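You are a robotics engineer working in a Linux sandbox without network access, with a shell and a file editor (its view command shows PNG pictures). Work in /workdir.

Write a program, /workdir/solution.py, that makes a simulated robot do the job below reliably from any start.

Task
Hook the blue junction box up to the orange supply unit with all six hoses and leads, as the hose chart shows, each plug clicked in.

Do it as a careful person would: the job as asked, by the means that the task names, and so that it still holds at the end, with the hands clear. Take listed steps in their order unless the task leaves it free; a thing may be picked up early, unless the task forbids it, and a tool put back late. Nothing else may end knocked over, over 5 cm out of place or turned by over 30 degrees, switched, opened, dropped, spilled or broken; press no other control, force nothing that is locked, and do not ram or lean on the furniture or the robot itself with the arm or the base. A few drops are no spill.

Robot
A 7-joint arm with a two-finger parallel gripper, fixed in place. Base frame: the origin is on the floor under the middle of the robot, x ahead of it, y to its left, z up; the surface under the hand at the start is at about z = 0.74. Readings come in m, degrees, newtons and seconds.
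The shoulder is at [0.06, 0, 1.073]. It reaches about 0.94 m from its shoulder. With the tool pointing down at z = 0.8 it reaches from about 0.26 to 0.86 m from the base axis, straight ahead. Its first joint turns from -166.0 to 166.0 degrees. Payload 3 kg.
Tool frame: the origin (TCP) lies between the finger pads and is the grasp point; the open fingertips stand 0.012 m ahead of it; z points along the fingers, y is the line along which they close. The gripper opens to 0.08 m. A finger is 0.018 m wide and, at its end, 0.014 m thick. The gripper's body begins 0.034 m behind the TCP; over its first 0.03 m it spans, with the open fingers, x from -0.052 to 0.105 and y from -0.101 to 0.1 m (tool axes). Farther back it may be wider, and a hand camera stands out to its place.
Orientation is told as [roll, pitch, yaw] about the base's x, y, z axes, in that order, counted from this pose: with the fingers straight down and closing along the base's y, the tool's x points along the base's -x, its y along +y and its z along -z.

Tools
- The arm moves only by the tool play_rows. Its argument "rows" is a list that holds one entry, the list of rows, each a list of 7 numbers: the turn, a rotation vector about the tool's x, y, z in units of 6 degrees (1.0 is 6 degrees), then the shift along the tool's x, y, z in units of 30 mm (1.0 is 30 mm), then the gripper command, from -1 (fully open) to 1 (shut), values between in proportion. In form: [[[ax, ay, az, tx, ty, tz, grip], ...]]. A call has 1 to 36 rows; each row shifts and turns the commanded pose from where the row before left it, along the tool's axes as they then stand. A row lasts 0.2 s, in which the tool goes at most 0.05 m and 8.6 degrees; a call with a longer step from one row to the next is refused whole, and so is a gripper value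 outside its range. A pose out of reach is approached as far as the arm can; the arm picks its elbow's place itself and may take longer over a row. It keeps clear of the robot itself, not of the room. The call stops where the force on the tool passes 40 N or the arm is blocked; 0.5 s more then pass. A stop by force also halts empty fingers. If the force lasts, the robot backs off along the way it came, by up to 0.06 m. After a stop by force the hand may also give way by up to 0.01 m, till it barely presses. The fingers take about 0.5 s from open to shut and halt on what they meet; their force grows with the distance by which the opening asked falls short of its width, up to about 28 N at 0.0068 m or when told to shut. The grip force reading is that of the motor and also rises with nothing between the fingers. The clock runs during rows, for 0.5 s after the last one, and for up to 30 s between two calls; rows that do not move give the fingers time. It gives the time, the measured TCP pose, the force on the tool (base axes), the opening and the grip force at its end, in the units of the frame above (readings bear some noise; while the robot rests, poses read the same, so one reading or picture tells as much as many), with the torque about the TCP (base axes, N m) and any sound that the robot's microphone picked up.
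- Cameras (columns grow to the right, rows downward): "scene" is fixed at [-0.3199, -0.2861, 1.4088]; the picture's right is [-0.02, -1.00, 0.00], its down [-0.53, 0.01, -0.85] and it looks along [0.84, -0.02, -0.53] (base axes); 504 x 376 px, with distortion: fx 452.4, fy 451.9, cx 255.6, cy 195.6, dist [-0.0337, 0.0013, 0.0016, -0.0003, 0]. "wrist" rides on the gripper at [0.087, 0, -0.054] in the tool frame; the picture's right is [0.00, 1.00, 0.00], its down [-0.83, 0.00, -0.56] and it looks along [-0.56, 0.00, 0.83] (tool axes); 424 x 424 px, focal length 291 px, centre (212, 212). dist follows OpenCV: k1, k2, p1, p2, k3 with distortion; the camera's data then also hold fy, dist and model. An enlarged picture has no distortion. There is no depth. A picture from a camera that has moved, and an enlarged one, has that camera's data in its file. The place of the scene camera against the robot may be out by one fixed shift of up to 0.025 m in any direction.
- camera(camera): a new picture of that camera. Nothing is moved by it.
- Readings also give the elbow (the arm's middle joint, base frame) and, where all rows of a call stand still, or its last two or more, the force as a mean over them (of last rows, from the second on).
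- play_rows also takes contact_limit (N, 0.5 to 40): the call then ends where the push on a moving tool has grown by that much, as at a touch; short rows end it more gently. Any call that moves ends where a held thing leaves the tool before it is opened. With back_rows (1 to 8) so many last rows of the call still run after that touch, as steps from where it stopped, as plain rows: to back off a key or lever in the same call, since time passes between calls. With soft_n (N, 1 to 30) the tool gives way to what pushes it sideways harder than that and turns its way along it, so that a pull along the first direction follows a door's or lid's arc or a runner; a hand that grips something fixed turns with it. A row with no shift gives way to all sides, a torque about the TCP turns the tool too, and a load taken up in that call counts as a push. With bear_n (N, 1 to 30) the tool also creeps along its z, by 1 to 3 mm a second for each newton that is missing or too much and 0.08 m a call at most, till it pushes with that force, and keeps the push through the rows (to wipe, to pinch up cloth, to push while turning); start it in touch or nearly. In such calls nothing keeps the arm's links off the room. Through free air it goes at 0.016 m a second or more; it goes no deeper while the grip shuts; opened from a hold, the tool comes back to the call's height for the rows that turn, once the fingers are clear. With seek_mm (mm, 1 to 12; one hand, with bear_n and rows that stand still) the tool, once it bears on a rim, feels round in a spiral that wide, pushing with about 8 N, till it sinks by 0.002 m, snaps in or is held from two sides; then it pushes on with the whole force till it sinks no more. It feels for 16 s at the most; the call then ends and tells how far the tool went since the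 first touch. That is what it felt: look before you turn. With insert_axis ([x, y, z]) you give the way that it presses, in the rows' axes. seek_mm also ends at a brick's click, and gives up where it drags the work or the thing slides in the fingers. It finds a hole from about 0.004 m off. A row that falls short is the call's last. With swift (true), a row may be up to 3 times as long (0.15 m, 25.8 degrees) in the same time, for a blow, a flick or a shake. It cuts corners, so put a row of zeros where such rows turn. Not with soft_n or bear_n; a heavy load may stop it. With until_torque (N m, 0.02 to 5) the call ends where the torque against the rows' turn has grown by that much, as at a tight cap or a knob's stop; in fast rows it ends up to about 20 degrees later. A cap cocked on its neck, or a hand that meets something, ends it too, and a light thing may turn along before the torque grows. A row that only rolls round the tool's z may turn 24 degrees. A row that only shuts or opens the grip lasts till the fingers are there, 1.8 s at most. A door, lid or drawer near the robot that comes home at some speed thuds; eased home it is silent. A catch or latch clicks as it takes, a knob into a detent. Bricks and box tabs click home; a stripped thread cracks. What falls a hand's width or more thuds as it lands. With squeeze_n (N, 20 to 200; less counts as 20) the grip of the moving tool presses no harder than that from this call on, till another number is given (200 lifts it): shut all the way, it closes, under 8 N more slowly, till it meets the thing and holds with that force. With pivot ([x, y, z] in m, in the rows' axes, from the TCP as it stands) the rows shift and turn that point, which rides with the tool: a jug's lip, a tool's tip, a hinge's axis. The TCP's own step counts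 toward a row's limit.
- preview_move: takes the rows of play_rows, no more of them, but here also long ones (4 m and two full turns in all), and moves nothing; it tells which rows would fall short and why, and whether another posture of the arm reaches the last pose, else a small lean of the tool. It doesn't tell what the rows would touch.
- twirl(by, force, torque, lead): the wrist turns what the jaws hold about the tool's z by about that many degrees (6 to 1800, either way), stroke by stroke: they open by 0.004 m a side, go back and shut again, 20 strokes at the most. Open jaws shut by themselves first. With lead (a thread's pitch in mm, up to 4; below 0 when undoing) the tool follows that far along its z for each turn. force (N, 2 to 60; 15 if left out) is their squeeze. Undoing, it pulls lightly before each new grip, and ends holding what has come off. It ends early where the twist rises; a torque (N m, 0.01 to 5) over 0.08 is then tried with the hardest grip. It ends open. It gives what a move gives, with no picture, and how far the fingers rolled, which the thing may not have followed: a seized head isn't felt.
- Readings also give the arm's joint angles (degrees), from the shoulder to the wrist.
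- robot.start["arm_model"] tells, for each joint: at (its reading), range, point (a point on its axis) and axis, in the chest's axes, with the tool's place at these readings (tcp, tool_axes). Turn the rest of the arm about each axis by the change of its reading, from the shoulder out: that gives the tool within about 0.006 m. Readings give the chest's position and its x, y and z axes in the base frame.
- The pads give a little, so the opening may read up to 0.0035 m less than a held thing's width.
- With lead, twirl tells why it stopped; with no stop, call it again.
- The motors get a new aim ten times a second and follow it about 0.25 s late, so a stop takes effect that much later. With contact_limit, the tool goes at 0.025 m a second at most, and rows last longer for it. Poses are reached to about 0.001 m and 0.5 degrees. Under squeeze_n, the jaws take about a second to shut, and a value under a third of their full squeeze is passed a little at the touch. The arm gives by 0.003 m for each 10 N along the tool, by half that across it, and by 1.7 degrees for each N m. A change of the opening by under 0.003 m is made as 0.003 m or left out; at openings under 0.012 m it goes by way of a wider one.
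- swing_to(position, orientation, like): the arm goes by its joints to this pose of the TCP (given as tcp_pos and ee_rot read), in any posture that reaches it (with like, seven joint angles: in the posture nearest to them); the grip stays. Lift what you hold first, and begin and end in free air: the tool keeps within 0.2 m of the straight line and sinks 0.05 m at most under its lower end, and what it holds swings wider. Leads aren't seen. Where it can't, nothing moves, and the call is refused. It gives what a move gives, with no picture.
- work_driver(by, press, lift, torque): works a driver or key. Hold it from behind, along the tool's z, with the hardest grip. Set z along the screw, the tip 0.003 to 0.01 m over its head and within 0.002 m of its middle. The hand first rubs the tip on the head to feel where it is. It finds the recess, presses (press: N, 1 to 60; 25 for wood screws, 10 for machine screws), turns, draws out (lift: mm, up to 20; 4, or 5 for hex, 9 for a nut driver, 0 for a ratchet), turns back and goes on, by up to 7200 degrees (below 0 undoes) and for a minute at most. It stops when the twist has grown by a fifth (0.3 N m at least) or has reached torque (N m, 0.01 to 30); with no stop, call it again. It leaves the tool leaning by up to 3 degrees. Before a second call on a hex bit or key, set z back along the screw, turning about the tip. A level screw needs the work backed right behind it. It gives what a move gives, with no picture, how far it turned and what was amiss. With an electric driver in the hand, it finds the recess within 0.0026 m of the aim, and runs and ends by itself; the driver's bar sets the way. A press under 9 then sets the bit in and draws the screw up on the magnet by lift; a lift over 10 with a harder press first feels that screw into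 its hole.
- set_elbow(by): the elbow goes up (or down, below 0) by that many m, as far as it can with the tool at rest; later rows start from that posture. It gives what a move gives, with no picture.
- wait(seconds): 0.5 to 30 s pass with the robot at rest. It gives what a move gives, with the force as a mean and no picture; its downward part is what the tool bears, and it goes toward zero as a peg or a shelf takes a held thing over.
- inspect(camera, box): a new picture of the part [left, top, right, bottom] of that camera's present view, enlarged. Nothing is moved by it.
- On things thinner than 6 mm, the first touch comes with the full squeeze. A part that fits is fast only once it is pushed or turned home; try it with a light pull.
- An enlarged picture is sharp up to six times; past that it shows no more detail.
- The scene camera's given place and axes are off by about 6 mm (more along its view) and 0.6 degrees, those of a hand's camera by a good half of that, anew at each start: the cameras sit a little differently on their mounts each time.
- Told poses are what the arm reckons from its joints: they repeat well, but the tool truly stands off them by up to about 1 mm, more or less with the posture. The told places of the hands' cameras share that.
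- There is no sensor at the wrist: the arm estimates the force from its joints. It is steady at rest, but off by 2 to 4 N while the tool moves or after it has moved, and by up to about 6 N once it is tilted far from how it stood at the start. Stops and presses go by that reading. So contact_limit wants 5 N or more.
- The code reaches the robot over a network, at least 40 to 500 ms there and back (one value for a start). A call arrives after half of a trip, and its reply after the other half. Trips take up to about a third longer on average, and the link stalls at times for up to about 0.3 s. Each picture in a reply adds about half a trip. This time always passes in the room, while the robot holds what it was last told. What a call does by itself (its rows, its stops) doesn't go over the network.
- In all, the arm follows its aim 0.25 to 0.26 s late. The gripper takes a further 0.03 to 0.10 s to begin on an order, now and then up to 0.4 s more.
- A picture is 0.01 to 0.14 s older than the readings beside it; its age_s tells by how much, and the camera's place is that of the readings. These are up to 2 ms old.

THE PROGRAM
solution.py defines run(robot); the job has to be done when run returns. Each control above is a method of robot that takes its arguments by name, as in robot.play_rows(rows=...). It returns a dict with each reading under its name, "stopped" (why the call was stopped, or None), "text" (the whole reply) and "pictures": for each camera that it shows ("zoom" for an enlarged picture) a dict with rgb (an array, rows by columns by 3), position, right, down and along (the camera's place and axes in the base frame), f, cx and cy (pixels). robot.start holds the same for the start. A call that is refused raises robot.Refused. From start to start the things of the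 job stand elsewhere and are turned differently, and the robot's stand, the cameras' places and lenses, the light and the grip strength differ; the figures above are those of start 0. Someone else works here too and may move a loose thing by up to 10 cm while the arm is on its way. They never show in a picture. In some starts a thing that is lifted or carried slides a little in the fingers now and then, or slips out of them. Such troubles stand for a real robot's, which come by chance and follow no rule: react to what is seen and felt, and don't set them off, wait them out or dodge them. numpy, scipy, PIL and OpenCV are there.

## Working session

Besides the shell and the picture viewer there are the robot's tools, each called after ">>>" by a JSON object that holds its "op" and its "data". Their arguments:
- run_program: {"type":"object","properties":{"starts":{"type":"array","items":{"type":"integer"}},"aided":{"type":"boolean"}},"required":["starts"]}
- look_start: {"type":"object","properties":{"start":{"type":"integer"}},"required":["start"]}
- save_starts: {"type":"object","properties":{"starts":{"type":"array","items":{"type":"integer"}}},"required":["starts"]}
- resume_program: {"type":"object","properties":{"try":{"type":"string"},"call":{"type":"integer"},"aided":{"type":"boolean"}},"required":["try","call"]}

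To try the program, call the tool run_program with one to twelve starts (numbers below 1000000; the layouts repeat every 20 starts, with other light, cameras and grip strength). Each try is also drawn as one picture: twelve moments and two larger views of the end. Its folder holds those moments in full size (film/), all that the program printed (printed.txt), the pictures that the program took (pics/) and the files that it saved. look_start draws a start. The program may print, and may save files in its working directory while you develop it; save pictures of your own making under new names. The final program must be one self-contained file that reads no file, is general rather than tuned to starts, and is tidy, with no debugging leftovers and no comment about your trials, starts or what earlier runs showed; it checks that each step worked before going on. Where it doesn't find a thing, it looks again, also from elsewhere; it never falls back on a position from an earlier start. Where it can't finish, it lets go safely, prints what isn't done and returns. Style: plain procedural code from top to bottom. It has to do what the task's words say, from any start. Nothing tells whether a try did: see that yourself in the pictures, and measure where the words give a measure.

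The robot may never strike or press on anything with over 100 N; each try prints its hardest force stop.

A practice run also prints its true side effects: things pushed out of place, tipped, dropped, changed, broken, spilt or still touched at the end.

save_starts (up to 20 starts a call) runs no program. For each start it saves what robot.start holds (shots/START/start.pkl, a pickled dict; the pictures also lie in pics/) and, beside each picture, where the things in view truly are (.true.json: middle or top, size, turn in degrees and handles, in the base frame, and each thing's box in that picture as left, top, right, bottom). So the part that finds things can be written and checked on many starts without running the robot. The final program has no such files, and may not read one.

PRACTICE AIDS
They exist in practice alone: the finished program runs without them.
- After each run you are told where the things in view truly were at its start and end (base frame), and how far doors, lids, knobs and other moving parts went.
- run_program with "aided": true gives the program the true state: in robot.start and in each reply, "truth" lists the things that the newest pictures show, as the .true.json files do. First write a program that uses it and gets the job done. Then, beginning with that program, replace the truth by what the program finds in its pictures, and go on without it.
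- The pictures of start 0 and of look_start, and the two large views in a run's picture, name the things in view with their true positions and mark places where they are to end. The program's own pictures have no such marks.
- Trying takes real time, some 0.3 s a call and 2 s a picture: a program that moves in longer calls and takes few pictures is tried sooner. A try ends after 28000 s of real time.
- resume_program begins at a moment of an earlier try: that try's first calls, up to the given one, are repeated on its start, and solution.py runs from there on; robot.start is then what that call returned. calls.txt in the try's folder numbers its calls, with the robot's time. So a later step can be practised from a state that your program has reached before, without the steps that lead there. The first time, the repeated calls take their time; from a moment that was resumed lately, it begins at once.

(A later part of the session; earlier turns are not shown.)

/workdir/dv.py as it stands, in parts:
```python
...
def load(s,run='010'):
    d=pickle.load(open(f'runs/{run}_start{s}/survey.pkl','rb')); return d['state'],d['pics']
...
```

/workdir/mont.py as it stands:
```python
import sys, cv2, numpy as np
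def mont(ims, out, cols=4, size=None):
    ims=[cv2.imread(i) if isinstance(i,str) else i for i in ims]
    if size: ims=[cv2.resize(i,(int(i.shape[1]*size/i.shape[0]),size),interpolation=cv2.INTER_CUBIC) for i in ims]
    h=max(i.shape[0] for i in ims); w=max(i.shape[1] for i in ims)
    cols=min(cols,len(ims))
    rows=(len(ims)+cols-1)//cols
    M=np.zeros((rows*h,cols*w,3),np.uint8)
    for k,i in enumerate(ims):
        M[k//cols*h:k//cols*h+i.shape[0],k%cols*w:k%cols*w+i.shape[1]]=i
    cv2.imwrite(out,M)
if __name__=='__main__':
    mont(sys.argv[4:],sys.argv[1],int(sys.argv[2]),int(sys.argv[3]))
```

```bash
cd /workdir && cat p2_see.py
```

```text
# ---------------------------------------------------------------- seeing hoses and plugs

def ramp(value, low, high):
    return np.clip((value - low) / (high - low), 0, 1).astype(np.float32)


def on_table(points, margin=0.0):
    return (points[..., 0] > TABLE_EDGE + margin) & (abs(points[..., 1]) < TABLE_END - margin)


def corners(*spans):
    return np.array(list(itertools.product(*spans)), float)


def disc(radius):
    across = np.arange(-int(radius), int(radius) + 1)
    return (np.hypot(across, across[:, None]) <= radius).astype(np.uint8)


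def box_part(state, name, *spans):
    x, y, yaw = state["boxes"][name]
    return corners(*spans) @ turn("z", yaw).T + [x, y, 0]


def hidden_pixels(state, view):
    """Where a picture shows the boxes or the open fingers."""
    hand = dict(view, pos=CAMERA_PLACE + CAMERA_AXES @ state["mount"][:3],
                axes=CAMERA_AXES @ Rotation.from_rotvec(state["mount"][3:]).as_matrix())
    outlines = [project(hand, corners((-0.013, 0.012), (side * 0.037, side * 0.07), (-0.04, 0.015))) for side in (-1, 1)]
    outlines += [project(view, box_part(state, name, *box["spans"])) for name, box in BOXES.items()]
    hidden = np.zeros(view["rgb"].shape[:2], np.uint8)
    for outline in outlines:
        cv2.fillConvexPoly(hidden, cv2.convexHull(outline.clip(-1e5, 1e5).astype(np.int32)), 1)
    return hidden > 0


def with_classes(state, picture):
    """A view that tells for each pixel how much it looks like each hose, and whether it is in the clear."""
    def smooth(weight, reach):
        total, share = (cv2.GaussianBlur(layer, (0, 0), reach * scale) for layer in (rgb * weight[..., None], weight))
        return (total + 1e-4 * typical) / (share[..., None] + 1e-4)

    def against(background):
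        ratio = np.log(rgb + 6) - np.log(background + 6)
        return ratio[..., 0] - ratio[..., 1], ratio[..., 2] - ratio[..., 1], ratio.mean(-1)

    view = as_view(state, picture, state["mount"])
    scale = view["f"][0] / np.clip(view["pos"][2] * 1.15, 0.2, 0.5)
    rgb = cv2.GaussianBlur(view["rgb"].astype(np.float32), (0, 0), 0.7)
    ground = at_height(view, np.indices(rgb.shape[1::-1]).T.astype(float), 0.0)
    clear = ~hidden_pixels(state, view) & (ground[..., 0] < 0.08)
    bare = (clear & on_table(ground, 0.006)).astype(np.float32)
    typical = np.median(rgb[bare > 0] if bare.any() else rgb[0], 0)
    filled = np.where(bare[..., None] > 0, rgb, smooth(bare, 0.015)).astype(np.uint8)
    red, blue, light = against(cv2.medianBlur(filled, int(0.05 * scale) * 2 + 1).astype(np.float32))
    plain = (cv2.GaussianBlur(np.hypot(red, blue), (0, 0), 1.0) < 0.08) & (abs(light + 0.05) < 0.25)
    red, blue, light = against(smooth(bare * plain, 0.013))
    strength, hue, cool = np.hypot(red, blue), np.degrees(np.arctan2(blue, red)), blue - red / 2
    layers = {colour: ramp(strength, 0.15 * full, 0.75 * full) * ramp(abs(wrap(hue - middle)), 32, 20)
              * np.maximum(bare, ramp(light, -0.9, -0.7)) for colour, (middle, full) in HUES.items()}
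    black = ramp(light, -0.45, -0.95) * ramp(strength, 0.45, 0.3) * bare
    closed = cv2.morphologyEx(black, cv2.MORPH_CLOSE, disc(0.007 * scale))
    layers["black"] = np.maximum(black, closed * ramp(cool, 0.03, 0.09) * ramp(strength, 0.45, 0.3) * ramp(light, 0.2, 0))
    layers["white"] = (ramp(0.5 * light + 1.5 * cool, 0.05, 0.28) * ramp(strength, 0.36, 0.26) * ramp(light, -0.35, -0.1)
                       * ramp(cv2.dilate(layers["blue"], disc(2)), 0.8, 0.4) * (1 - layers["black"]) * bare)
    view["classes"] = {colour: layers[colour] * clear for colour in COLOURS}
    view["clear"] = clear.astype(np.float32)
    return view


def hose_points(state, views, colour):
    """Points along the middle of all that has this colour, as rows of x, y, z and half width."""
    heights = np.arange(0.004, 0.09, 0.002)
    votes = []
    for view in views:
        other = np.max([layer for name, layer in view["classes"].items() if name != colour], 0)
        votes.append(cv2.GaussianBlur(view["classes"][colour] - 0.35 * view["clear"] * (1 - other), (0, 0), 2.2))
    found = [np.zeros((0, 4))]
    for k, view in enumerate(views):
        inset = cv2.distanceTransform((view["classes"][colour] > 0.45).astype(np.uint8), cv2.DIST_L2, 5)
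        crest = cv2.GaussianBlur(inset, (0, 0), 1.0)
        ridge = (crest >= cv2.dilate(crest, np.ones((1, 5)))) | (crest >= cv2.dilate(crest, np.ones((5, 1))))
        pixels = np.argwhere(ridge & (inset > 1.5) & (crest > 0.8 * cv2.dilate(crest, np.ones((5, 5)))))[::2, ::-1]
        if len(pixels):
            lines = np.stack([at_height(view, pixels, z) for z in heights], 1)
            agreement = sum(sample(votes[j], project(other, lines)) for j, other in enumerate(views) if j != k)
            near = np.exp(-cdist(pixels, pixels, "sqeuclidean") / 50)
            agreement = near @ agreement / near.sum(1)[:, None]
            best = np.arange(len(pixels)), (agreement - 4 * heights).argmax(1)
            scale = (lines[best] - view["pos"]) @ view["axes"][:, 2] / view["f"][0]
            width = (inset[pixels[:, 1], pixels[:, 0]] - 0.3) * scale
            confirmed = agreement[best] > np.where(lines[best][:, 2] > 0.014, 0.2, -0.1)
            found.append(np.column_stack([lines[best], width])[confirmed])
    points = np.concatenate(found)
    keep = on_table(points, -0.04) & (points[:, 3] > (0.0025 if colour == "black" else 0.002))
    if colour == "blue":
        keep &= abs(points[:, :2] - box_part(state, "junction", *FOOT).mean(0)[:2]).max(1) > 0.014
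    points = points[keep]
    return points[np.sum(cdist(points[:, :3], points[:, :3]) < 0.008, 1) >= 4]


def plug_point(pose, back):
    """Points on a plug's axis, `back` behind the front of its collar."""
    return pose[:3] - np.multiply.outer(back, heading(pose[3], pose[4]))


def plug_pixels(views, colour, pose, margin):
    """The rays through the pixels round a plug, with what these pixels show."""
    size, parts = PLUGS[colour], []
    ends = plug_point(pose, np.array([-size["pin"] + size["radius"], size["end"] - 0.004]))
    for view in views:
        depth = (ends.mean(0) - view["pos"]) @ view["axes"][:, 2]
        mask = np.zeros(view["clear"].shape, np.uint8)
        if depth > 0.04:
            width = 2 * (size["radius"] + margin) * view["f"][0] / depth
            cv2.line(mask, *map(tuple, project(view, ends).clip(-1e4, 1e4).astype(int).tolist()), 1, int(width))
        rows, columns = np.nonzero(mask * view["clear"])
        keep = (rows + columns) % 2 == 0
        rows, columns = rows[keep], columns[keep]
        layers = [view["classes"][name][rows, columns] for name in (colour, "white" if colour == "black" else "black")]
        others = np.max([view["classes"][name][rows, columns] * (name != colour) for name in HUES], 0)
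        parts.append(np.column_stack([np.tile(view["pos"], (len(rows), 1)), unit(rays(view, np.column_stack([columns, rows]))),
                                      np.full(len(rows), 0.6 * depth / view["f"][0]), *layers, 1 - 0.7 * others]))
    return np.concatenate(parts).T.astype(np.float32)


def draw_plug(colour, pose, pixels):
    """What the pixels would show of a plug at this pose: its own colour, and that of its contrasting part."""
    size, axis = PLUGS[colour], heading(pose[3], pose[4]).astype(np.float32)
    start, way, blur = pixels[:3] - pose[:3, None].astype(np.float32), pixels[3:6], pixels[6]
    start_along, way_along = axis @ start, axis @ way
    slant = np.maximum(1 - way_along ** 2, 1e-4)
    meet = (start_along * way_along - np.sum(start * way, 0)) / slant
    back = -(start_along + meet * way_along)
    off = np.sqrt(np.maximum(np.sum((start + meet * way) ** 2, 0) - back ** 2, 0))
    slant = np.sqrt(slant)
    stops = [-size["pin"], 0, COLLAR, size["body"], size["end"], 1]
    radii = [size["pin_radius"], size["radius"], size["radius"], (size["radius"] + size["hose"]) / 2, size["hose"]]
    covers = []
    for first, last, radius in zip(stops, stops[1:], radii):
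        chord = np.sqrt(np.maximum(radius ** 2 - off ** 2, 0)) * abs(way_along)
        covers.append(expit((radius - off) / blur) * (expit(((back - first) * slant + chord) / blur)
                                                      - expit(((back - last) * slant - chord) / blur)))
    looks = np.array(LOOKS.get(colour, LOOKS["other"]), np.float32).T[..., None]
    from_behind, from_ahead = np.zeros((2, 2, len(off)), np.float32)
    for k in range(5):
        from_behind += covers[k] * (looks[k] - from_behind)
        from_ahead += covers[4 - k] * (looks[4 - k] - from_ahead)
    return np.where(way_along > 0, from_behind, from_ahead)


def plug_match(colour, pose, pixels):
    """From 0 to about 1: how well the pixels show a plug at this pose."""
    drawn, seen, weight = draw_plug(colour, pose, pixels), pixels[7:9], pixels[9] ** 2
    shape = 1 - np.sum(weight * (drawn[0] - seen[0]) ** 2) / (np.sum(weight * drawn[0] ** 2) + 10)
    return (shape - 10 / (np.sum(weight * drawn[0] ** 2) + 10)) * 0.8 + 0.2 * np.sum(drawn[1] * seen[1]) / (np.sum(drawn[1] ** 2) + 5)


def fit_plug(views, colour, pose, trust=0.3):
    """Fits a plug's pose to the pictures. `trust` weighs the height and pitch that it starts from."""
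    def posed(x):
        return np.append(x[:3] + 0.03 * heading(x[3], x[4]), x[3:])

    def misses(x):
        errors = (draw_plug(colour, posed(x), pixels) - pixels[7:9]) * pixels[9] * [[1], [0.5]]
        return np.append(errors, trust * (x - guess)[[2, 4]] / [0.001, 3])

    x = guess = np.append(plug_point(pose, 0.03), pose[3:])
    steps = np.diag([0.0003, 0.0003, 0.0003, 1, 1])
    for margin in (0.008, 0.004):
        pixels = plug_pixels(views, colour, posed(x), margin)
        for _ in range(5):
            errors = misses(x)
            slopes = np.column_stack([misses(x + step) - errors for step in steps])
            change = np.linalg.solve(slopes.T @ slopes + 1e-3 * np.eye(5), -slopes.T @ errors)
            x = x + steps @ change / max(1, abs(change).max() / 10)
            if abs(change).max() < 0.3:
                break
    return posed(x), plug_match(colour, posed(x), pixels)


def find_plugs(views, colour, points):
    """The poses of the plugs of this colour that lie about, the best match first."""
    size = PLUGS[colour]
    thick = points[(points[:, 3] > 0.68 * size["radius"]) & (points[:, 2] < 0.048)]
    plugs = []
    for _ in range(5):
        if len(thick) < 2:
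            break
        near = cdist(thick[:, :3], thick[:, :3]) < 0.014
        middle = np.median(thick[near[(near @ thick[:, 3]).argmax()], :3], 0)
        thick = thick[np.linalg.norm(thick[:, :2] - middle[:2], axis=1) > 0.022]
        guesses = [np.append(middle + (size["body"] + COLLAR) / 2 * heading(yaw), [yaw, 0]) for yaw in range(0, 360, 15)]
        pixels = plug_pixels(views, colour, guesses[0], 0.035)[:, ::3]
        pose, match = fit_plug(views, colour, max(guesses, key=lambda guess: plug_match(colour, guess, pixels)))
        if all(np.linalg.norm(plug_point(pose, 0.025) - plug_point(other, 0.025)) > 0.015 for _, other in plugs):
            plugs.append((match, pose))
    return sorted(plugs, key=lambda plug: -plug[0])


def trace_hose(points, colour, pose):
    """The hose behind a plug, as points 0.01 m apart, as far as it can be followed."""
    path, way, lost = [plug_point(pose, PLUGS[colour]["end"])], -heading(pose[3]), 0
    while len(path) < 53 and lost < 5:
        offsets = points[:, :3] - path[-1]
        along, across = offsets @ way, offsets @ np.cross(UP, way)
        weight = np.exp(-((along - 0.012) / 0.007) ** 2 - (across / (0.003 + 0.003 * lost + 0.3 * abs(along))) ** 2
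                        - (offsets[:, 2] / 0.015) ** 2)
        lost = lost + 1 if weight.sum() < 0.7 else 0
        step = way if lost else unit(weight @ offsets)
        path.append(path[-1] + 0.01 * step)
        way = unit((way + 2 * step) * [1, 1, 0])
    return np.array(path[:max(len(path) - lost, 2)])
```

```bash
cd /workdir && cat p3_plan.py
```

```text
# ---------------------------------------------------------------- room for the hand

def hand_points(opening):
    """Points on the underside of the fingers and of the hand's body, in the tool frame."""
    fingers = [(x, side * (opening / 2 + share * thickness), z)
               for side in (-1, 1) for share in (0, 0.5, 1) for x in (-0.009, 0, 0.009)
               for z, thickness in ((0.012, 0.014), (0.004, 0.015), (-0.008, 0.019), (-0.02, 0.026))]
    across = np.linspace(-0.101, 0.101, 19)
    body = [corners((-0.02, 0, 0.02), across, (-0.034,)), corners((-0.028, 0.028), across[::3], (-0.06,)),
            corners((-0.0525, -0.036), (-0.016, 0, 0.016), (-0.045,)),
            corners((0.06, 0.08, 0.0996), (-0.014, 0, 0.014), (-0.0503,)), corners((0.114,), (-0.014, 0, 0.014), (-0.067,))]
    return np.array(fingers), np.concatenate(body)


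def placed(points, p, axes):
    return p[..., None, :] + points @ np.swapaxes(axes, -1, -2)


def cells(points):
    index = np.clip(np.rint((points[..., :2] - MAP_CORNER) / CELL), 0, np.array(MAP_SHAPE) - 1).astype(int)
    return index[..., 0], index[..., 1]


def height_map(points, radius):
    heights = np.zeros(MAP_SHAPE, np.float32)
    np.maximum.at(heights, cells(points), points[:, 2] + radius)
    return cv2.dilate(heights, disc(radius / CELL + 0.01))


def plug_map(colour, pose):
    size = PLUGS[colour]
    return np.maximum(height_map(plug_point(pose, np.arange(0.005, size["body"] - 0.003, CELL)), size["radius"]),
                      height_map(plug_point(pose, np.arange(0.004 - size["pin"], size["end"], CELL)), 0.005))


def box_map(state):
    heights = np.zeros(MAP_SHAPE, np.float32)
    for name, box in BOXES.items():
        for spans in (FOOT, box["spans"]):
            part = box_part(state, name, *spans)
            cv2.fillConvexPoly(heights, cv2.convexHull(np.column_stack(cells(part)[::-1]).astype(np.int32)), spans[2][1])
    return heights


def obstacles(state, scene, colours=COLOURS, coming=()):
    """Height maps for the fingers and for the hand's body, each with growing margins. They hold
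    the boxes, the plugs that are in, the hoses of `colours` and the plugs of `coming` as they will be."""
    firm, soft = box_map(state), np.zeros(MAP_SHAPE, np.float32)
    for name, colour in state["seated"] | set(itertools.product(BOXES, coming)):
        firm = np.maximum(firm, plug_map(colour, port_pose(state, name, colour)))
    for colour in colours:
        soft = np.maximum(soft, height_map(scene["points"][colour], PLUGS[colour]["hose"]))
    for plug in scene["plugs"]:
        if plug["colour"] in colours:
            firm = np.maximum(firm, plug_map(plug["colour"], plug["pose"]))
    yielded = np.minimum(soft, np.maximum(0.016, soft - 0.015))
    return [[cv2.dilate(np.maximum(firm, hoses), disc(margin / CELL)) for hoses in (soft, yielded)] for margin in MARGINS]


def overlap(heights, points):
    return np.max(heights[cells(points)] - points[..., 2], -1)


def room(state, maps, p, axes, opening):
    """How freely the hand fits at tool poses: from 0 to 1 as the margins allow, -1 if it clashes or can't reach."""
    parts = [placed(points, p, axes) for points in hand_points(opening)]
    depths = np.array([np.maximum(*map(overlap, layers, parts)) for layers in maps])
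    reached = (stretch(state, p, axes) < 0.70) & (abs(wrist_twist(state, p, yaw_of(axes[..., 1]) - 90)) < 152)
    return np.where((depths[0] < 0.002) & reached, np.clip(1 - depths / 0.004, 0, 1).mean(0), -1)


def between_fingers(maps, p, axes, opening):
    """Whether closing the fingers would catch something that is in the maps."""
    gap = corners((-0.009, 0, 0.009), np.linspace(-0.5, 0.5, 11) * opening, (0.012,))
    return overlap(maps[0][0], placed(gap, p, axes)) > 0.0035


# ---------------------------------------------------------------- planning

def plug_grip(colour, pose):
    """The hand's lean against the plug and its distance behind the collar: the camera has to stay
    above the table now, and the hand's front off the panel later."""
    tilt = np.minimum(PLUGS[colour]["tilt"], 26 - pose[..., 4])
    front = 0.0525 * np.cos(np.radians(tilt)) - 0.045 * np.sin(np.radians(tilt))
    return tilt, np.maximum(PLUGS[colour]["hold"], front + 0.004)


def holding(colour, pose, tilt, hold):
    """The tool pose that holds a plug at `pose`."""
    yaw, pitch = pose[..., 3], pose[..., 4]
    p = pose[..., :3] - hold[..., None] * heading(yaw, pitch) + PLUGS[colour]["rise"] * heading(yaw, pitch + 90)
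    return p, hand_axes(yaw, tilt + pitch)


def plan_grasp(state, scene, plug, colours=COLOURS, coming=()):
    """The best opening for taking a plug by its body, or None if there is no room."""
    colour, size = plug["colour"], PLUGS[plug["colour"]]
    tilt, hold = plug_grip(colour, plug["pose"])
    p, axes = holding(colour, plug["pose"], tilt, hold)
    maps = obstacles(state, scene, colours, coming)
    others = obstacles(state, scene, [other for other in colours if other != colour])
    options = [(float(room(state, maps, p, axes, opening)), opening) for opening in 2 * size["radius"] + np.array([0.007, 0.011, 0.015])
               if not between_fingers(others, p, axes, opening)]
    if hold > size["body"] + 0.001 or not options or max(options)[0] < 0:
        return None
    return max(options)[1]


def tip_depth(tilt):
    return 0.012 * np.cos(np.radians(tilt)) + 0.009 * np.sin(np.radians(tilt))


def plan_pinches(state, scene, plug):
    """Ways to take a plug's hose between the fingertips, the best first. The hand may stand
    askew to the hose, which lets it come closer to the panels."""
    colour, hose, radius = plug["colour"], plug["hose"], PLUGS[plug["colour"]]["hose"]
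    maps, others = obstacles(state, scene), obstacles(state, scene, [other for other in COLOURS if other != colour])
    steps, flips, tilts = corners(range(2, len(hose) - 1), (0, 180), (8, 16, 25)).reshape(-1, 3).T
    steps = steps.astype(int)
    pinches = []
    for skew in (0, 20, -20, 35, -35, 48, -48, 58, -58, 65, -65):
        opening = min(0.08, 2 * (radius + 0.005 + 0.009 * abs(np.sin(np.radians(skew)))) / np.cos(np.radians(skew)))
        yaws = yaw_of(hose[steps - 1] - hose[steps + 1]) + skew + flips
        axes = hand_axes(yaws, tilts)
        p = hose[steps] * [1, 1, 0] + np.outer(np.maximum(hose[steps, 2] - radius - 0.002, 0) + 0.001 + tip_depth(tilts), UP)
        free = np.where(between_fingers(others, p, axes, opening), -1, room(state, maps, p, axes, opening))
        cost = 0.2 * steps + 0.004 * abs(skew) + 0.01 * tilts + 0.001 * flips - free
        pinches += [dict(cost=cost[k], step=steps[k], p=p[k], yaw=yaws[k], tilt=tilts[k], flip=flips[k], opening=opening)
                    for k in np.flatnonzero(free >= 0)]
    return sorted(pinches, key=lambda pinch: pinch["cost"])


def bend_length(start, start_way, end, end_way):
    """About how much hose it takes to leave `start` and arrive at `end` in the given directions."""
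    chord = end - start
    bends = [np.arccos(np.clip(np.sum(unit(chord) * way, -1), -1, 1)) for way in (start_way, end_way)]
    return np.linalg.norm(chord, axis=-1) + sum(0.05 * (bend - np.sin(bend)) for bend in bends)


def slack(state, colour, point, way, behind):
    """The hose to spare if its point `behind` the loose plug were at `point`, leaving along `way`."""
    for name in BOXES:
        if (name, colour) in state["seated"]:
            port = port_pose(state, name, colour)
            return HOSE_LENGTH - behind - bend_length(point, way, plug_point(port, PLUGS[colour]["end"]), heading(port[3]))
    return np.full(np.shape(point)[:-1], HOSE_LENGTH)


def plan_place(state, scene, plug, pinch, coming):
    """Where to lay a pinched plug so that it can be taken by its body: (cost, tool pose), or None."""
    colour, size, hose = plug["colour"], PLUGS[plug["colour"]], plug["hose"]
    maps = obstacles(state, scene, [other for other in COLOURS if other != colour], coming)
    reach = size["end"] + 0.01 * pinch["step"]
    x, y, yaw = corners(np.arange(-0.33, -0.02, 0.006), plug["pose"][1] + np.arange(-0.18, 0.181, 0.012),
                        plug["pose"][3] + np.arange(-110, 111, 10)).T
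    poses = np.column_stack([x, y, np.full(len(x), size["radius"]), yaw, 0 * x])
    pinched = poses[:, :3] - reach * heading(yaw)
    anchor = min(pinch["step"] + 22, len(hose) - 1)
    spare = 0.01 * (anchor - pinch["step"]) - bend_length(pinched, -heading(yaw), hose[anchor], unit(hose[anchor] - hose[anchor - 1]))
    cost = (5 * np.linalg.norm(pinched - pinch["p"], axis=1) + 0.006 * abs(yaw - plug["pose"][3]) + 6 * abs(spare)
            + 20 * np.maximum(-0.02 - spare, 0))
    line = poses[:, None, :3] - np.arange(-size["pin"], size["end"] + 0.04, 0.006)[:, None] * heading(yaw)[:, None]
    under = maps[2][0][cells(line)] > 0
    cost += 0.8 * under.any(1)
    keep = (~under[:, :int((size["pin"] + size["body"]) / 0.006) + 1].any(1) & on_table(line, 0.02).all(1)
            & (slack(state, colour, pinched, -heading(yaw), 0.01 * pinch["step"]) > 0))
    keep = np.flatnonzero(keep)[np.argsort(cost[keep])[:5000]]
    poses, pinched, cost = poses[keep], pinched[keep], cost[keep]
    free = room(state, maps, *holding(colour, poses, *plug_grip(colour, poses)), 2 * size["radius"] + 0.008)
    p, axes = pinched * [1, 1, 0] + (tip_depth(pinch["tilt"]) + 0.002) * UP, hand_axes(poses[:, 3] + pinch["flip"], pinch["tilt"])
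    fits = room(state, obstacles(state, scene, []), p, axes, 0.02) > 0.7
    cost = np.where((free >= 0) & fits, cost - 3 * free, np.inf)
    if not np.isfinite(cost).any():
        return None
    best = cost.argmin()
    return cost[best], (p[best], axes[best]), poses[best]


def plan_pull(state, scene, plug, pinch):
    """Where to put a pinched part of a hose to get it out into the open: a tool pose, or None."""
    shifts = corners(np.arange(-0.13, 0.061, 0.01), np.arange(-0.06, 0.061, 0.02), (0,))
    p = pinch["p"] + shifts
    axes = np.broadcast_to(hand_axes(pinch["yaw"], pinch["tilt"]), (len(p), 3, 3))
    maps = obstacles(state, scene, [other for other in COLOURS if other != plug["colour"]])
    spare = slack(state, plug["colour"], p, -heading(pinch["yaw"] + pinch["flip"]), 0.01 * pinch["step"])
    cost = (10 * abs(p[:, 0] + 0.13) + 4 * abs(shifts[:, 1]) + 30 * abs(np.linalg.norm(shifts, axis=1) - 0.08)
            - room(state, maps, p, axes, 0.02) * 0.4 + 30 * np.maximum(0.02 - spare, 0))
    cost[(room(state, obstacles(state, scene, []), p, axes, 0.02) < 0) | ~on_table(p, 0.03)] = np.inf
    return (p[cost.argmin()], axes[0]) if np.isfinite(cost).any() else None


def plan_rake(state, scene, plug):
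    """A tool pose that sets one open finger down between the panel and the hose, or None."""
    points = np.concatenate([plug_point(plug["pose"], np.array([0.02, 0.035])), plug["hose"]])
    maps = obstacles(state, scene, [])
    others = obstacles(state, scene, [other for other in COLOURS if other != plug["colour"]])
    options = []
    for (k, point), side in itertools.product(enumerate(points), (-1, 1)):
        axes = hand_axes(side * 15, 27)
        edge = axes @ [0.009, -side * 0.044, 0.012]
        p = np.array([-RAKE_BERTH, point[1] - edge[1], 0.001 - edge[2]])
        hooked = p[0] + edge[0] - point[0]
        if point[0] > -0.06 and room(state, maps[:1], p - [0.002, 0, 0], axes, 0.08) >= 0:
            p[0] -= max(hooked - 0.014, 0)
            free = room(state, others, p - [0.002, 0, 0], axes, 0.08) >= 0
            options.append((0.04 * k + 150 * max(0.008 - hooked, 0) - 0.5 * free, k, p, axes))
    return min(options, key=lambda option: option[0])[2:] if options else None
```

```bash
cd /workdir && cat p4_act.py p9_dev.py dv.py
```

```text
# ---------------------------------------------------------------- looking over the table

def read_table(state, views):
    """The hoses and the loose plugs that the views show."""
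    scene = dict(views=views, points={colour: hose_points(state, views, colour) for colour in COLOURS}, plugs=[])
    for colour, points in scene["points"].items():
        found = [pose for match, pose in find_plugs(views, colour, points) if match > 0.62]
        for pose in found[:len(open_ports(state, colour))]:
            scene["plugs"].append(dict(colour=colour, pose=pose, hose=trace_hose(points, colour, pose)))
    for plug in scene["plugs"]:
        plug["pose"] = settled(scene, plug["colour"], plug["pose"])
    return scene


def settled(scene, colour, pose):
    """A plug that nothing holds up lies level on the table."""
    size = PLUGS[colour]
    line = plug_point(pose, np.arange(0, size["end"] + 0.03, 0.005))
    middle = plug_point(pose, 0.03)
    others = np.concatenate([points[points[:, 3] > 0.003] for other, points in scene["points"].items() if other != colour])
    others = others[cdist(others[:, :2], line[:int(size["end"] / 0.005) + 2, :2]).min(1) > 0.006]
    alone = not np.any(cdist(others[:, :2], line[:, :2]) < 0.006)
    if alone and middle[2] < size["radius"] + 0.005 and abs(pose[4]) < 9 or middle[2] < size["radius"] + 0.001:
        return np.array([pose[0], pose[1], size["radius"] - 0.0005, pose[3], 0])
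    return pose


def open_ports(state, colour):
    return [name for name in BOXES if (name, colour) not in state["seated"]]


def survey(state):
    set_grip(state, 0.08)
    rise(state)
    views = [with_classes(state, picture) for picture in survey_pictures(state)]
    return read_table(state, views)


# ---------------------------------------------------------------- handling

def shifted(pose, x=0.0, y=0.0, z=0.0):
    return pose[0] + [x, y, z], pose[1]


def rise(state, height=TRAVEL_HEIGHT):
    p, axes = state["aim"]
    if p[2] < height:
        move(state, (np.array([p[0] - 0.015 * (p[0] > -0.13), p[1], height]), axes))


def kept_off_panels(poses, reach):
    """The poses, drawn back so that neither the hand nor what juts `reach` ahead of it meets the boxes."""
    body = hand_points(0.0)[1]
    clear = []
    for p, axes in poses:
        front = max(placed(body, p, axes)[:, 0].max(), p[0] + reach * unit(np.cross(axes[:, 1], UP))[0])
        clear.append(shifted((p, axes), x=-max(front + 0.012, 0)))
    return clear


def carry(state, goal, reach, height):
    """Lifts what the hand holds and takes it to above the goal."""
    start = state["aim"]
    lifted, above = [shifted(pose, z=max(height - pose[0][2], 0)) for pose in (start, goal)]
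    path = poses_between(state, start, lifted, 0.02) + poses_between(state, lifted, above, 0.025)
    return move(state, *kept_off_panels(path, reach))


def approach(state, pose, height):
    """Brings the hand from above to `height` over a pose."""
    rise(state)
    return travel(state, shifted(pose, z=TRAVEL_HEIGHT - pose[0][2])) and move(state, shifted(pose, x=-0.004, z=height), rest=2)


def lower(state, pose):
    """Lowers the hand gently onto a pose and returns how far above it the hand came to rest."""
    if move(state, shifted(pose, z=0.03)):
        move(state, pose, step=0.004, contact_limit=8)
    return tool_pose(state)[0][2] - pose[0][2]


def wrist_view(state):
    return with_classes(state, state["robot"].camera(camera="wrist")["pictures"]["wrist"])


def look_closely(state, scene, plug):
    """Looks at a plug from two sides and returns it as it lies now, or None if it is gone."""
    colour = plug["colour"]
    pose = holding(colour, plug["pose"], *plug_grip(colour, plug["pose"]))
    maps = obstacles(state, scene)
    above = shifted(pose, z=0.09)
    left = heading(plug["pose"][3] + 90) * np.sign(np.sin(np.radians(plug["pose"][3])) or 1)
    aside = shifted(above, *(0.08 * left + 0.03 * heading(plug["pose"][3]) * (pose[0][0] < -0.15) + 0.02 * UP))
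    if not approach(state, aside, 0):
        return None
    views = [wrist_view(state)]
    if not move(state, shifted(above, x=-0.004), rest=2):
        return None
    views.append(wrist_view(state))
    fitted, match = fit_plug(views, colour, plug["pose"], trust=1.0)
    NOTE("close", colour, fitted, match, "was", plug["pose"])
    if match < 0.6 or np.linalg.norm(fitted[:3] - plug["pose"][:3]) > 0.012:
        return None
    return dict(plug, pose=settled(scene, colour, fitted))


def lay_down(state, pose):
    """Lowers what the hand holds towards a pose, lets go and draws the hand up."""
    lower(state, pose)
    set_grip(state, state["reply"]["finger_gap"] + 0.012)
    move(state, shifted(state["aim"], z=0.04), step=0.02)


def seat(state, colour, pose):
    """Pushes the held plug into its port, where the tool would be at `pose`. True if it clicked home."""
    def short():
        return (pose[0] - tool_pose(state)[0]) @ inward

    pin, inward = PLUGS[colour]["pin"], unit(np.cross(pose[1][:, 1], UP))
    state["heard"] = ""
    move(state, (pose[0] - (pin + 0.008) * inward, pose[1]), step=0.02, rest=1)
    NOTE("before", state["reply"]["contact_force"], state["reply"]["finger_gap"])
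    move(state, (pose[0] + 0.004 * inward, pose[1]), step=0.002, contact_limit=8)
    NOTE("touch", short(), state["reply"]["contact_force"], state["heard"])
    if short() > pin - 0.004:
        play(state, [[0.0] * 6 + [state["grip"]]] * 10, bear_n=24, seek_mm=7, insert_axis=(pose[1].T @ inward).tolist())
        state["aim"] = tool_pose(state)
        NOTE("seek", tool_pose(state)[0] - pose[0], state["reply"]["contact_force"], state["heard"])
    if "snap" not in state["heard"] and short() < pin - 0.004:
        move(state, (state["aim"][0] + (short() + 0.010) * inward, pose[1]), step=0.0012, contact_limit=24)
        NOTE("push", tool_pose(state)[0] - pose[0], state["reply"]["contact_force"], state["heard"])
    return "snap" in state["heard"]


def connect(state, scene, plug, name):
    """Takes a plug by its body and clicks it into its port on a box."""
    colour, size = plug["colour"], PLUGS[plug["colour"]]
    plug = look_closely(state, scene, plug)
    opening = plug and plan_grasp(state, dict(scene, plugs=[plug]), plug)
    if not opening:
        return False
    tilt, hold = plug_grip(colour, plug["pose"])
    grasp = holding(colour, plug["pose"], tilt, hold)
    set_grip(state, opening)
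    above = lower(state, grasp)
    gap = set_grip(state, 0) if above < 0.004 else 0
    NOTE("grasp", above, gap, opening, tilt, hold)
    if abs(gap - 2 * size["radius"] + 0.002) > 0.003:
        set_grip(state, opening)
        return False
    port = port_pose(state, name, colour)
    seated = holding(colour, port, tilt, hold)
    seated = seated[0] + max(above, 0) * UP, seated[1]
    for roll in (0, 5, -5, 10, -10, 15, -15):
        rolled = Rotation.from_rotvec(np.radians(roll) * heading(port[3])).as_matrix()
        pose = port[:3] + rolled @ (seated[0] - port[:3]), rolled @ seated[1]
        if stretch(state, *pose) < 0.70:
            break
    before = shifted(pose, x=-size["pin"] - 0.012)
    if carry(state, before, hold + size["pin"], CARRY_HEIGHT) and move(state, before, step=0.02) and seat(state, colour, pose):
        state["seated"].add((name, colour))
        p, axes = tool_pose(state)
        move(state, shifted(state["aim"], x=-0.5 * max((state["aim"][0] - p)[0], 0)))
        set_grip(state, 2 * size["radius"] + 0.012)
        move(state, (state["aim"][0] - 0.04 * axes[:, 2], axes), step=0.02)
        return True
    if state["reply"]["finger_gap"] > 0.003:
        move(state, shifted(state["aim"], x=-0.025), step=0.01)
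        carry(state, grasp, hold + size["pin"], CARRY_HEIGHT)
        lay_down(state, grasp)
    return False


def shift_hose(state, plug, pinch, goal):
    """Pinches a hose and lays it down at the goal."""
    pose = pinch["p"], hand_axes(pinch["yaw"], pinch["tilt"])
    if not approach(state, pose, 0.07):
        return False
    set_grip(state, pinch["opening"])
    above = lower(state, pose)
    gap = set_grip(state, 0) if above < 0.004 else 0
    NOTE("pinch", above, gap)
    if gap < 0.002:
        set_grip(state, pinch["opening"])
        return False
    reach = (PLUGS[plug["colour"]]["end"] + 0.01 * pinch["step"] + 0.008) * (pinch["flip"] == 0 and pinch["step"] <= 5)
    carry(state, goal, reach, 0.045)
    lay_down(state, goal)
    return True


def rake(state, pose):
    """Draws a hose away from the panel with one finger."""
    if approach(state, pose, 0.05):
        above = lower(state, pose)
        NOTE("rake", above, state["reply"]["contact_force"])
        move(state, shifted(state["aim"], x=-0.045), step=0.004)
        NOTE("raked", state["reply"]["contact_force"])


def clear_plug(state, scene, plug, coming):
    """Moves a plug that can't be taken where it lies towards a better place. False if no way is seen."""
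    pinches = plan_pinches(state, scene, plug)
    places = []
    for flip in (0, 180):
        for pinch in [pinch for pinch in pinches if pinch["flip"] == flip and pinch["step"] <= 5][:1]:
            place = plan_place(state, scene, plug, pinch, coming)
            places += [(pinch["cost"] + place[0], pinch, place[1], place[2])] if place else []
    if places:
        cost, pinch, goal, target = min(places, key=lambda place: place[0])
        NOTE("relocate", plug["colour"], plug["pose"], pinch, "to", target, cost, show=(pinch, goal, target))
        shift_hose(state, plug, pinch, goal)
        return True
    goal = plan_pull(state, scene, plug, pinches[0]) if pinches and pinches[0]["step"] <= 12 else None
    hook = None if goal else plan_rake(state, scene, plug)
    if hook:
        NOTE("rake", plug["colour"], plug["pose"], hook[0], show=(None, hook, None))
        rake(state, hook)
        return True
    goal = goal or pinches and plan_pull(state, scene, plug, pinches[0])
    if goal:
        NOTE("pull", plug["colour"], plug["pose"], pinches[0], "to", goal[0], show=(pinches[0], goal, None))
        shift_hose(state, plug, pinches[0], goal)
    return bool(goal)


# ---------------------------------------------------------------- the job

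def order_of_work(state, scene):
    """A hose that is begun comes first, then those near the panels and those with the least to spare."""
    def rank(colour):
        span = np.linalg.norm(np.subtract(*(port_pose(state, name, colour)[:2] for name in BOXES)))
        points = scene["points"][colour]
        return len(open_ports(state, colour)) - 0.9 * span - (points[:, 0].mean() if len(points) else -0.4)

    return sorted((colour for colour in COLOURS if open_ports(state, colour)), key=rank)


def next_ends(state, scene, colour):
    """The loose plugs of a hose, each with its box; first comes the one that drags the other least."""
    plugs = sorted((plug for plug in scene["plugs"] if plug["colour"] == colour), key=lambda plug: -plug["pose"][1])
    names = open_ports(state, colour)
    if len(plugs) < len(names):
        return [(plug, names[int(plug["pose"][1] < 0)]) for plug in plugs]
    ends = list(zip(plugs, names))
    drags = [np.linalg.norm(port_pose(state, name, colour)[:2] - other["hose"][0, :2]) for name, other in zip(names, plugs[::-1])]
    return [ends[k] for k in np.argsort(drags)]


def take_step(state, scene):
    order = order_of_work(state, scene)
    NOTE("order", order)
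    for k, colour in reversed(list(enumerate(order))[1:]):
        for plug, _ in next_ends(state, scene, colour):
            if not plan_grasp(state, scene, plug, [], order[:k]) and clear_plug(state, scene, plug, order[:k]):
                return True
    for colour in order:
        for plug, name in next_ends(state, scene, colour):
            if plan_grasp(state, scene, plug):
                NOTE("connect", colour, name, plug["pose"], show=(None, holding(colour, plug["pose"], *plug_grip(colour, plug["pose"])), None))
                NOTE("result", connect(state, scene, plug, name))
                return True
            if clear_plug(state, scene, plug, []):
                return True
    return False


def run(robot):
    state = new_state(robot)
    if not find_boxes(state):
        print("Not done: the two boxes were not found.")
        return
    for _ in range(MAX_STEPS):
        scene = survey(state)
        SCENE(state, scene)
        if len(state["seated"]) == 12 or not take_step(state, scene):
            break
    print("seated", len(state["seated"]))


import pickle, os, time
np.set_printoptions(precision=4, suppress=True, linewidth=200)
PAL = np.array([[0,200,0],[0,0,255],[255,255,255],[200,0,200],[255,80,0],[0,220,255]], float)
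DEV = dict(n=0, step=0, log=[])
def top_px(p): return np.stack([(0.5-p[...,1])*1000, (0.03-p[...,0])*1000], -1)
def draw_plug_top(im, c, pose, col):
    z=PLUGS[c]; l=heading(pose[3]+90)*z['radius']; a,b=plug_point(pose,0.0),plug_point(pose,z['body'])
    cv2.polylines(im,[top_px(np.array([a+l,b+l,b-l,a-l,plug_point(pose,-z['pin'])])).astype(np.int32)],True,col,1)
def SCENE(state, scene):
    DEV['step'] += 1; DEV['state'] = state
    im=np.full((400,1000,3),70,np.uint8)
    for x in (0,-0.35): cv2.line(im,(0,int((0.03-x)*1000)),(5000,int((0.03-x)*1000)),(0,0,0),1)
    for k,c in enumerate(COLOURS):
        for p in scene['points'][c]: cv2.circle(im,tuple(top_px(p).astype(int).tolist()),1,tuple(PAL[k]),-1)
    for p in scene['plugs']: draw_plug_top(im,p['colour'],p['pose'],tuple(PAL[COLOURS.index(p['colour'])]))
    for n,c in state['seated']: draw_plug_top(im,c,port_pose(state,n,c),tuple(PAL[COLOURS.index(c)]))
    cv2.putText(im,str(DEV['step']),(3,22),0,0.8,(255,255,0),2)
    DEV['im']=im; cv2.imwrite('top%02d.png'%DEV['step'],im)
    pickle.dump(dict(state={k:v for k,v in state.items() if k!='robot'},scene={k:v for k,v in scene.items() if k!='views'},n=DEV['n']),open('scene%02d.pkl'%DEV['step'],'wb'))
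    print('--- step',DEV['step'],'call',DEV['n'],'t',state['reply']['time_s'],'plugs',len(scene['plugs']),'seated',len(state['seated']))
def NOTE(*a, show=None):
    def f(v):
        if isinstance(v,dict): return ' '.join('%s=%s'%(k,f(x)) for k,x in v.items())
        return '%.4g'%v if isinstance(v,(float,np.floating)) else str(v)
    print(' ',' '.join(map(f,a)))
    if show:
        im=DEV['im']; pinch,goal,target=show
        for pose,g,col in ([((pinch['p'],hand_axes(pinch['yaw'],pinch['tilt'])),pinch['opening'],(255,255,0))] if pinch else [])+[(goal,0.08 if a[0]=='rake' else 0.02,(120,200,255))]:
            for pts in hand_points(g):
                for p in placed(pts,*pose): cv2.circle(im,tuple(top_px(p).astype(int).tolist()),1,col,-1)
        if target is not None: draw_plug_top(im,a[1],target,(120,200,255))
        cv2.putText(im,'%s %s'%a[:2],(50,22),0,0.7,(255,255,0),2); cv2.imwrite('top%02d.png'%DEV['step'],im)
class Logged:
    def __init__(s,r): s.r=r; s.start=r.start; s.Refused=r.Refused; DEV['log'].append(('start',{},r.start))
    def __getattr__(s,name):
        def call(**k):
            DEV['n']+=1
            try: out=getattr(s.r,name)(**k)
            except s.Refused as e:
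                print('  REFUSED',DEV['n'],name,e); DEV['log'].append((name,k,str(e))); raise
            DEV['log'].append((name,k,out))
            if out.get('stopped') and not ('contact_limit' in k and 'limit' in str(out['stopped'])): print('  STOP',DEV['n'],name,out['stopped'],out.get('contact_force'),out.get('joint angles'))
            if out.get('heard'): print('  HEARD',DEV['n'],out['heard'])
            return out
        return call
_run=run
def run(robot):
    t=time.time()
    try: _run(Logged(robot))
    finally:
        pickle.dump(DEV['log'],open('log.pkl','wb')); print('real',time.time()-t)
import pickle,cv2,numpy as np,json,time
from sol import *
from mont import mont
np.set_printoptions(precision=4,suppress=True,linewidth=160)
PAL=np.array([[0,200,0],[0,0,255],[255,255,255],[200,0,200],[255,80,0],[0,220,255]],float)
def paint(cl): return (cl@PAL).clip(0,255).astype(np.uint8)
def load(s,run='010'):
    d=pickle.load(open(f'runs/{run}_start{s}/survey.pkl','rb')); return d['state'],d['pics']
def truth(s,st):
    import glob
    out=[]
    for f in sorted(glob.glob(f'shots/{s%20}/pics/*.true.json')):
        for t in json.load(open(f))['things']:
            if t['name'].endswith('plug'):
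                p=to_bench(st,np.array(t['centre']))
                if all(np.linalg.norm(p-q[1])>0.003 for q in out): out.append((t['name'].split()[0],p,t['yaw']+90-yaw_of(st['frame'][:,0]),t['tilt']))
    return out
def log(run): return pickle.load(open(f'runs/{run}/log.pkl','rb'))
def scn(run,k):
    d=pickle.load(open(f'runs/{run}/scene{k:02d}.pkl','rb')); return d['state'],d['scene'],d['n']
def cams(L,a,b): return [(i,L[i][2]) for i in range(a,min(b,len(L))) if L[i][0]=='camera']
def vpaint(v): 
    im=paint(np.dstack([v['classes'][c] for c in COLOURS])); im[v['clear']==0]=60; return im
def overlay(v,c,pose,im=None,k=1):
    im=v['rgb'][:,:,::-1].copy() if im is None else im
    z=PLUGS[c]; a=heading(pose[3],pose[4]); l=heading(pose[3]+90); u=np.cross(a,l); t=np.linspace(0,2*np.pi,24)
    for s,r in ((-z['pin'],z['pin_radius']),(0,z['radius']),(COLLAR,z['radius']),(z['body'],z['radius']),(z['end'],z['hose'])):
        cv2.polylines(im,[((project(v,plug_point(pose,s)+r*(np.outer(np.cos(t),l)+np.outer(np.sin(t),u)))*k+(k-1)/2)*16).astype(np.int32)],True,(255,255,0),1,cv2.LINE_AA,4)
    return im
def true_plug(st,reply,c,near):
    T=[t for t in reply.get('truth',[]) if t['name']==c+' plug']
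    T=[(to_bench(st,np.array(t['centre'])),t['yaw']+90-yaw_of(st['frame'][:,0]),t['tilt']-90,t['size']) for t in T]
    T=[t for t in T if np.linalg.norm(t[0]-near)<0.04]
    return T[0] if T else None
```

View /workdir/start0/pics/000_scene.png

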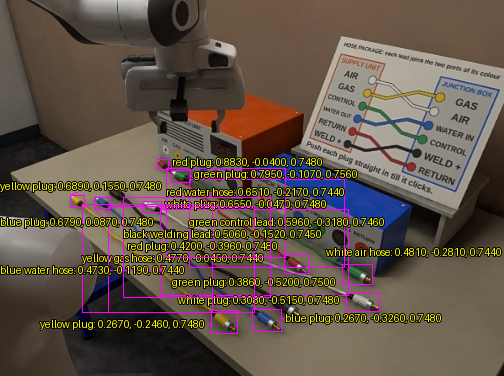

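```bash
cd /workdir && cat mont.py tops.sh && cat > z1.py <<'E'
from dv import *
Z=pickle.load(open('runs/013_start12/zooms.pkl','rb'))
ims=[]
for plug,r in Z:
    p=r['pictures']['zoom']; print(plug['colour'],plug['pose'],p['rgb'].shape,p['f'],p['cx'],p['cy'], list(r.keys()))
    ims.append(cv2.resize(p['rgb'][:,:,::-1],(500,500),interpolation=cv2.INTER_AREA))
cv2.imwrite('v/m.png',np.vstack([np.hstack(ims[:3]),np.hstack(ims[3:6])]))
E
python3 z1.py
```

```text
import sys, cv2, numpy as np
def mont(ims, out, cols=4, size=None):
    ims=[cv2.imread(i) if isinstance(i,str) else i for i in ims]
    if size: ims=[cv2.resize(i,(int(i.shape[1]*size/i.shape[0]),size),interpolation=cv2.INTER_CUBIC) for i in ims]
    h=max(i.shape[0] for i in ims); w=max(i.shape[1] for i in ims)
    cols=min(cols,len(ims))
    rows=(len(ims)+cols-1)//cols
    M=np.zeros((rows*h,cols*w,3),np.uint8)
    for k,i in enumerate(ims):
        M[k//cols*h:k//cols*h+i.shape[0],k%cols*w:k%cols*w+i.shape[1]]=i
    cv2.imwrite(out,M)
if __name__=='__main__':
    mont(sys.argv[4:],sys.argv[1],int(sys.argv[2]),int(sys.argv[3]))
#!/bin/bash
# tops.sh RUN [first last]
f=$(ls runs/$1/top*.png | sed -n "${2:-1},${3:-12}p"); python3 mont.py v/m.png 2 ${4:-340} $f
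green [ -0.0587  -0.3731   0.0105 266.2409   0.    ] (424, 424, 3) 1470.2 227.1 232.2 ['stopped', 'text', '5.05 times; it has an f, cx and cy of its own', 'pictures']
red [ -0.193   -0.4312   0.0085 267.0589   0.    ] (424, 424, 3) 1470.2 222.1 232.2 ['stopped', 'text', '5.05 times; it has an f, cx and cy of its own', 'pictures']
white [ -0.1385  -0.2486   0.0085 272.0947   0.    ] (424, 424, 3) 1470.2 222.1 232.2 ['stopped', 'text', '5.05 times; it has an f, cx and cy of its own', 'pictures']
black [ -0.2058  -0.3215   0.0125 268.709    0.    ] (424, 424, 3) 1470.2 222.1 232.2 ['stopped', 'text', '5.05 times; it has an f, cx and cy of its own', 'pictures']
blue [ -0.2466  -0.3118   0.0085 269.1718   0.    ] (424, 424, 3) 1470.2 222.1 232.2 ['stopped', 'text', '5.05 times; it has an f, cx and cy of its own', 'pictures']
yellow [ -0.2812  -0.2155   0.0085 269.4795   0.    ] (424, 424, 3) 1470.2 222.1 227.1 ['stopped', 'text', '5.05 times; it has an f, cx and cy of its own', 'pictures']
```

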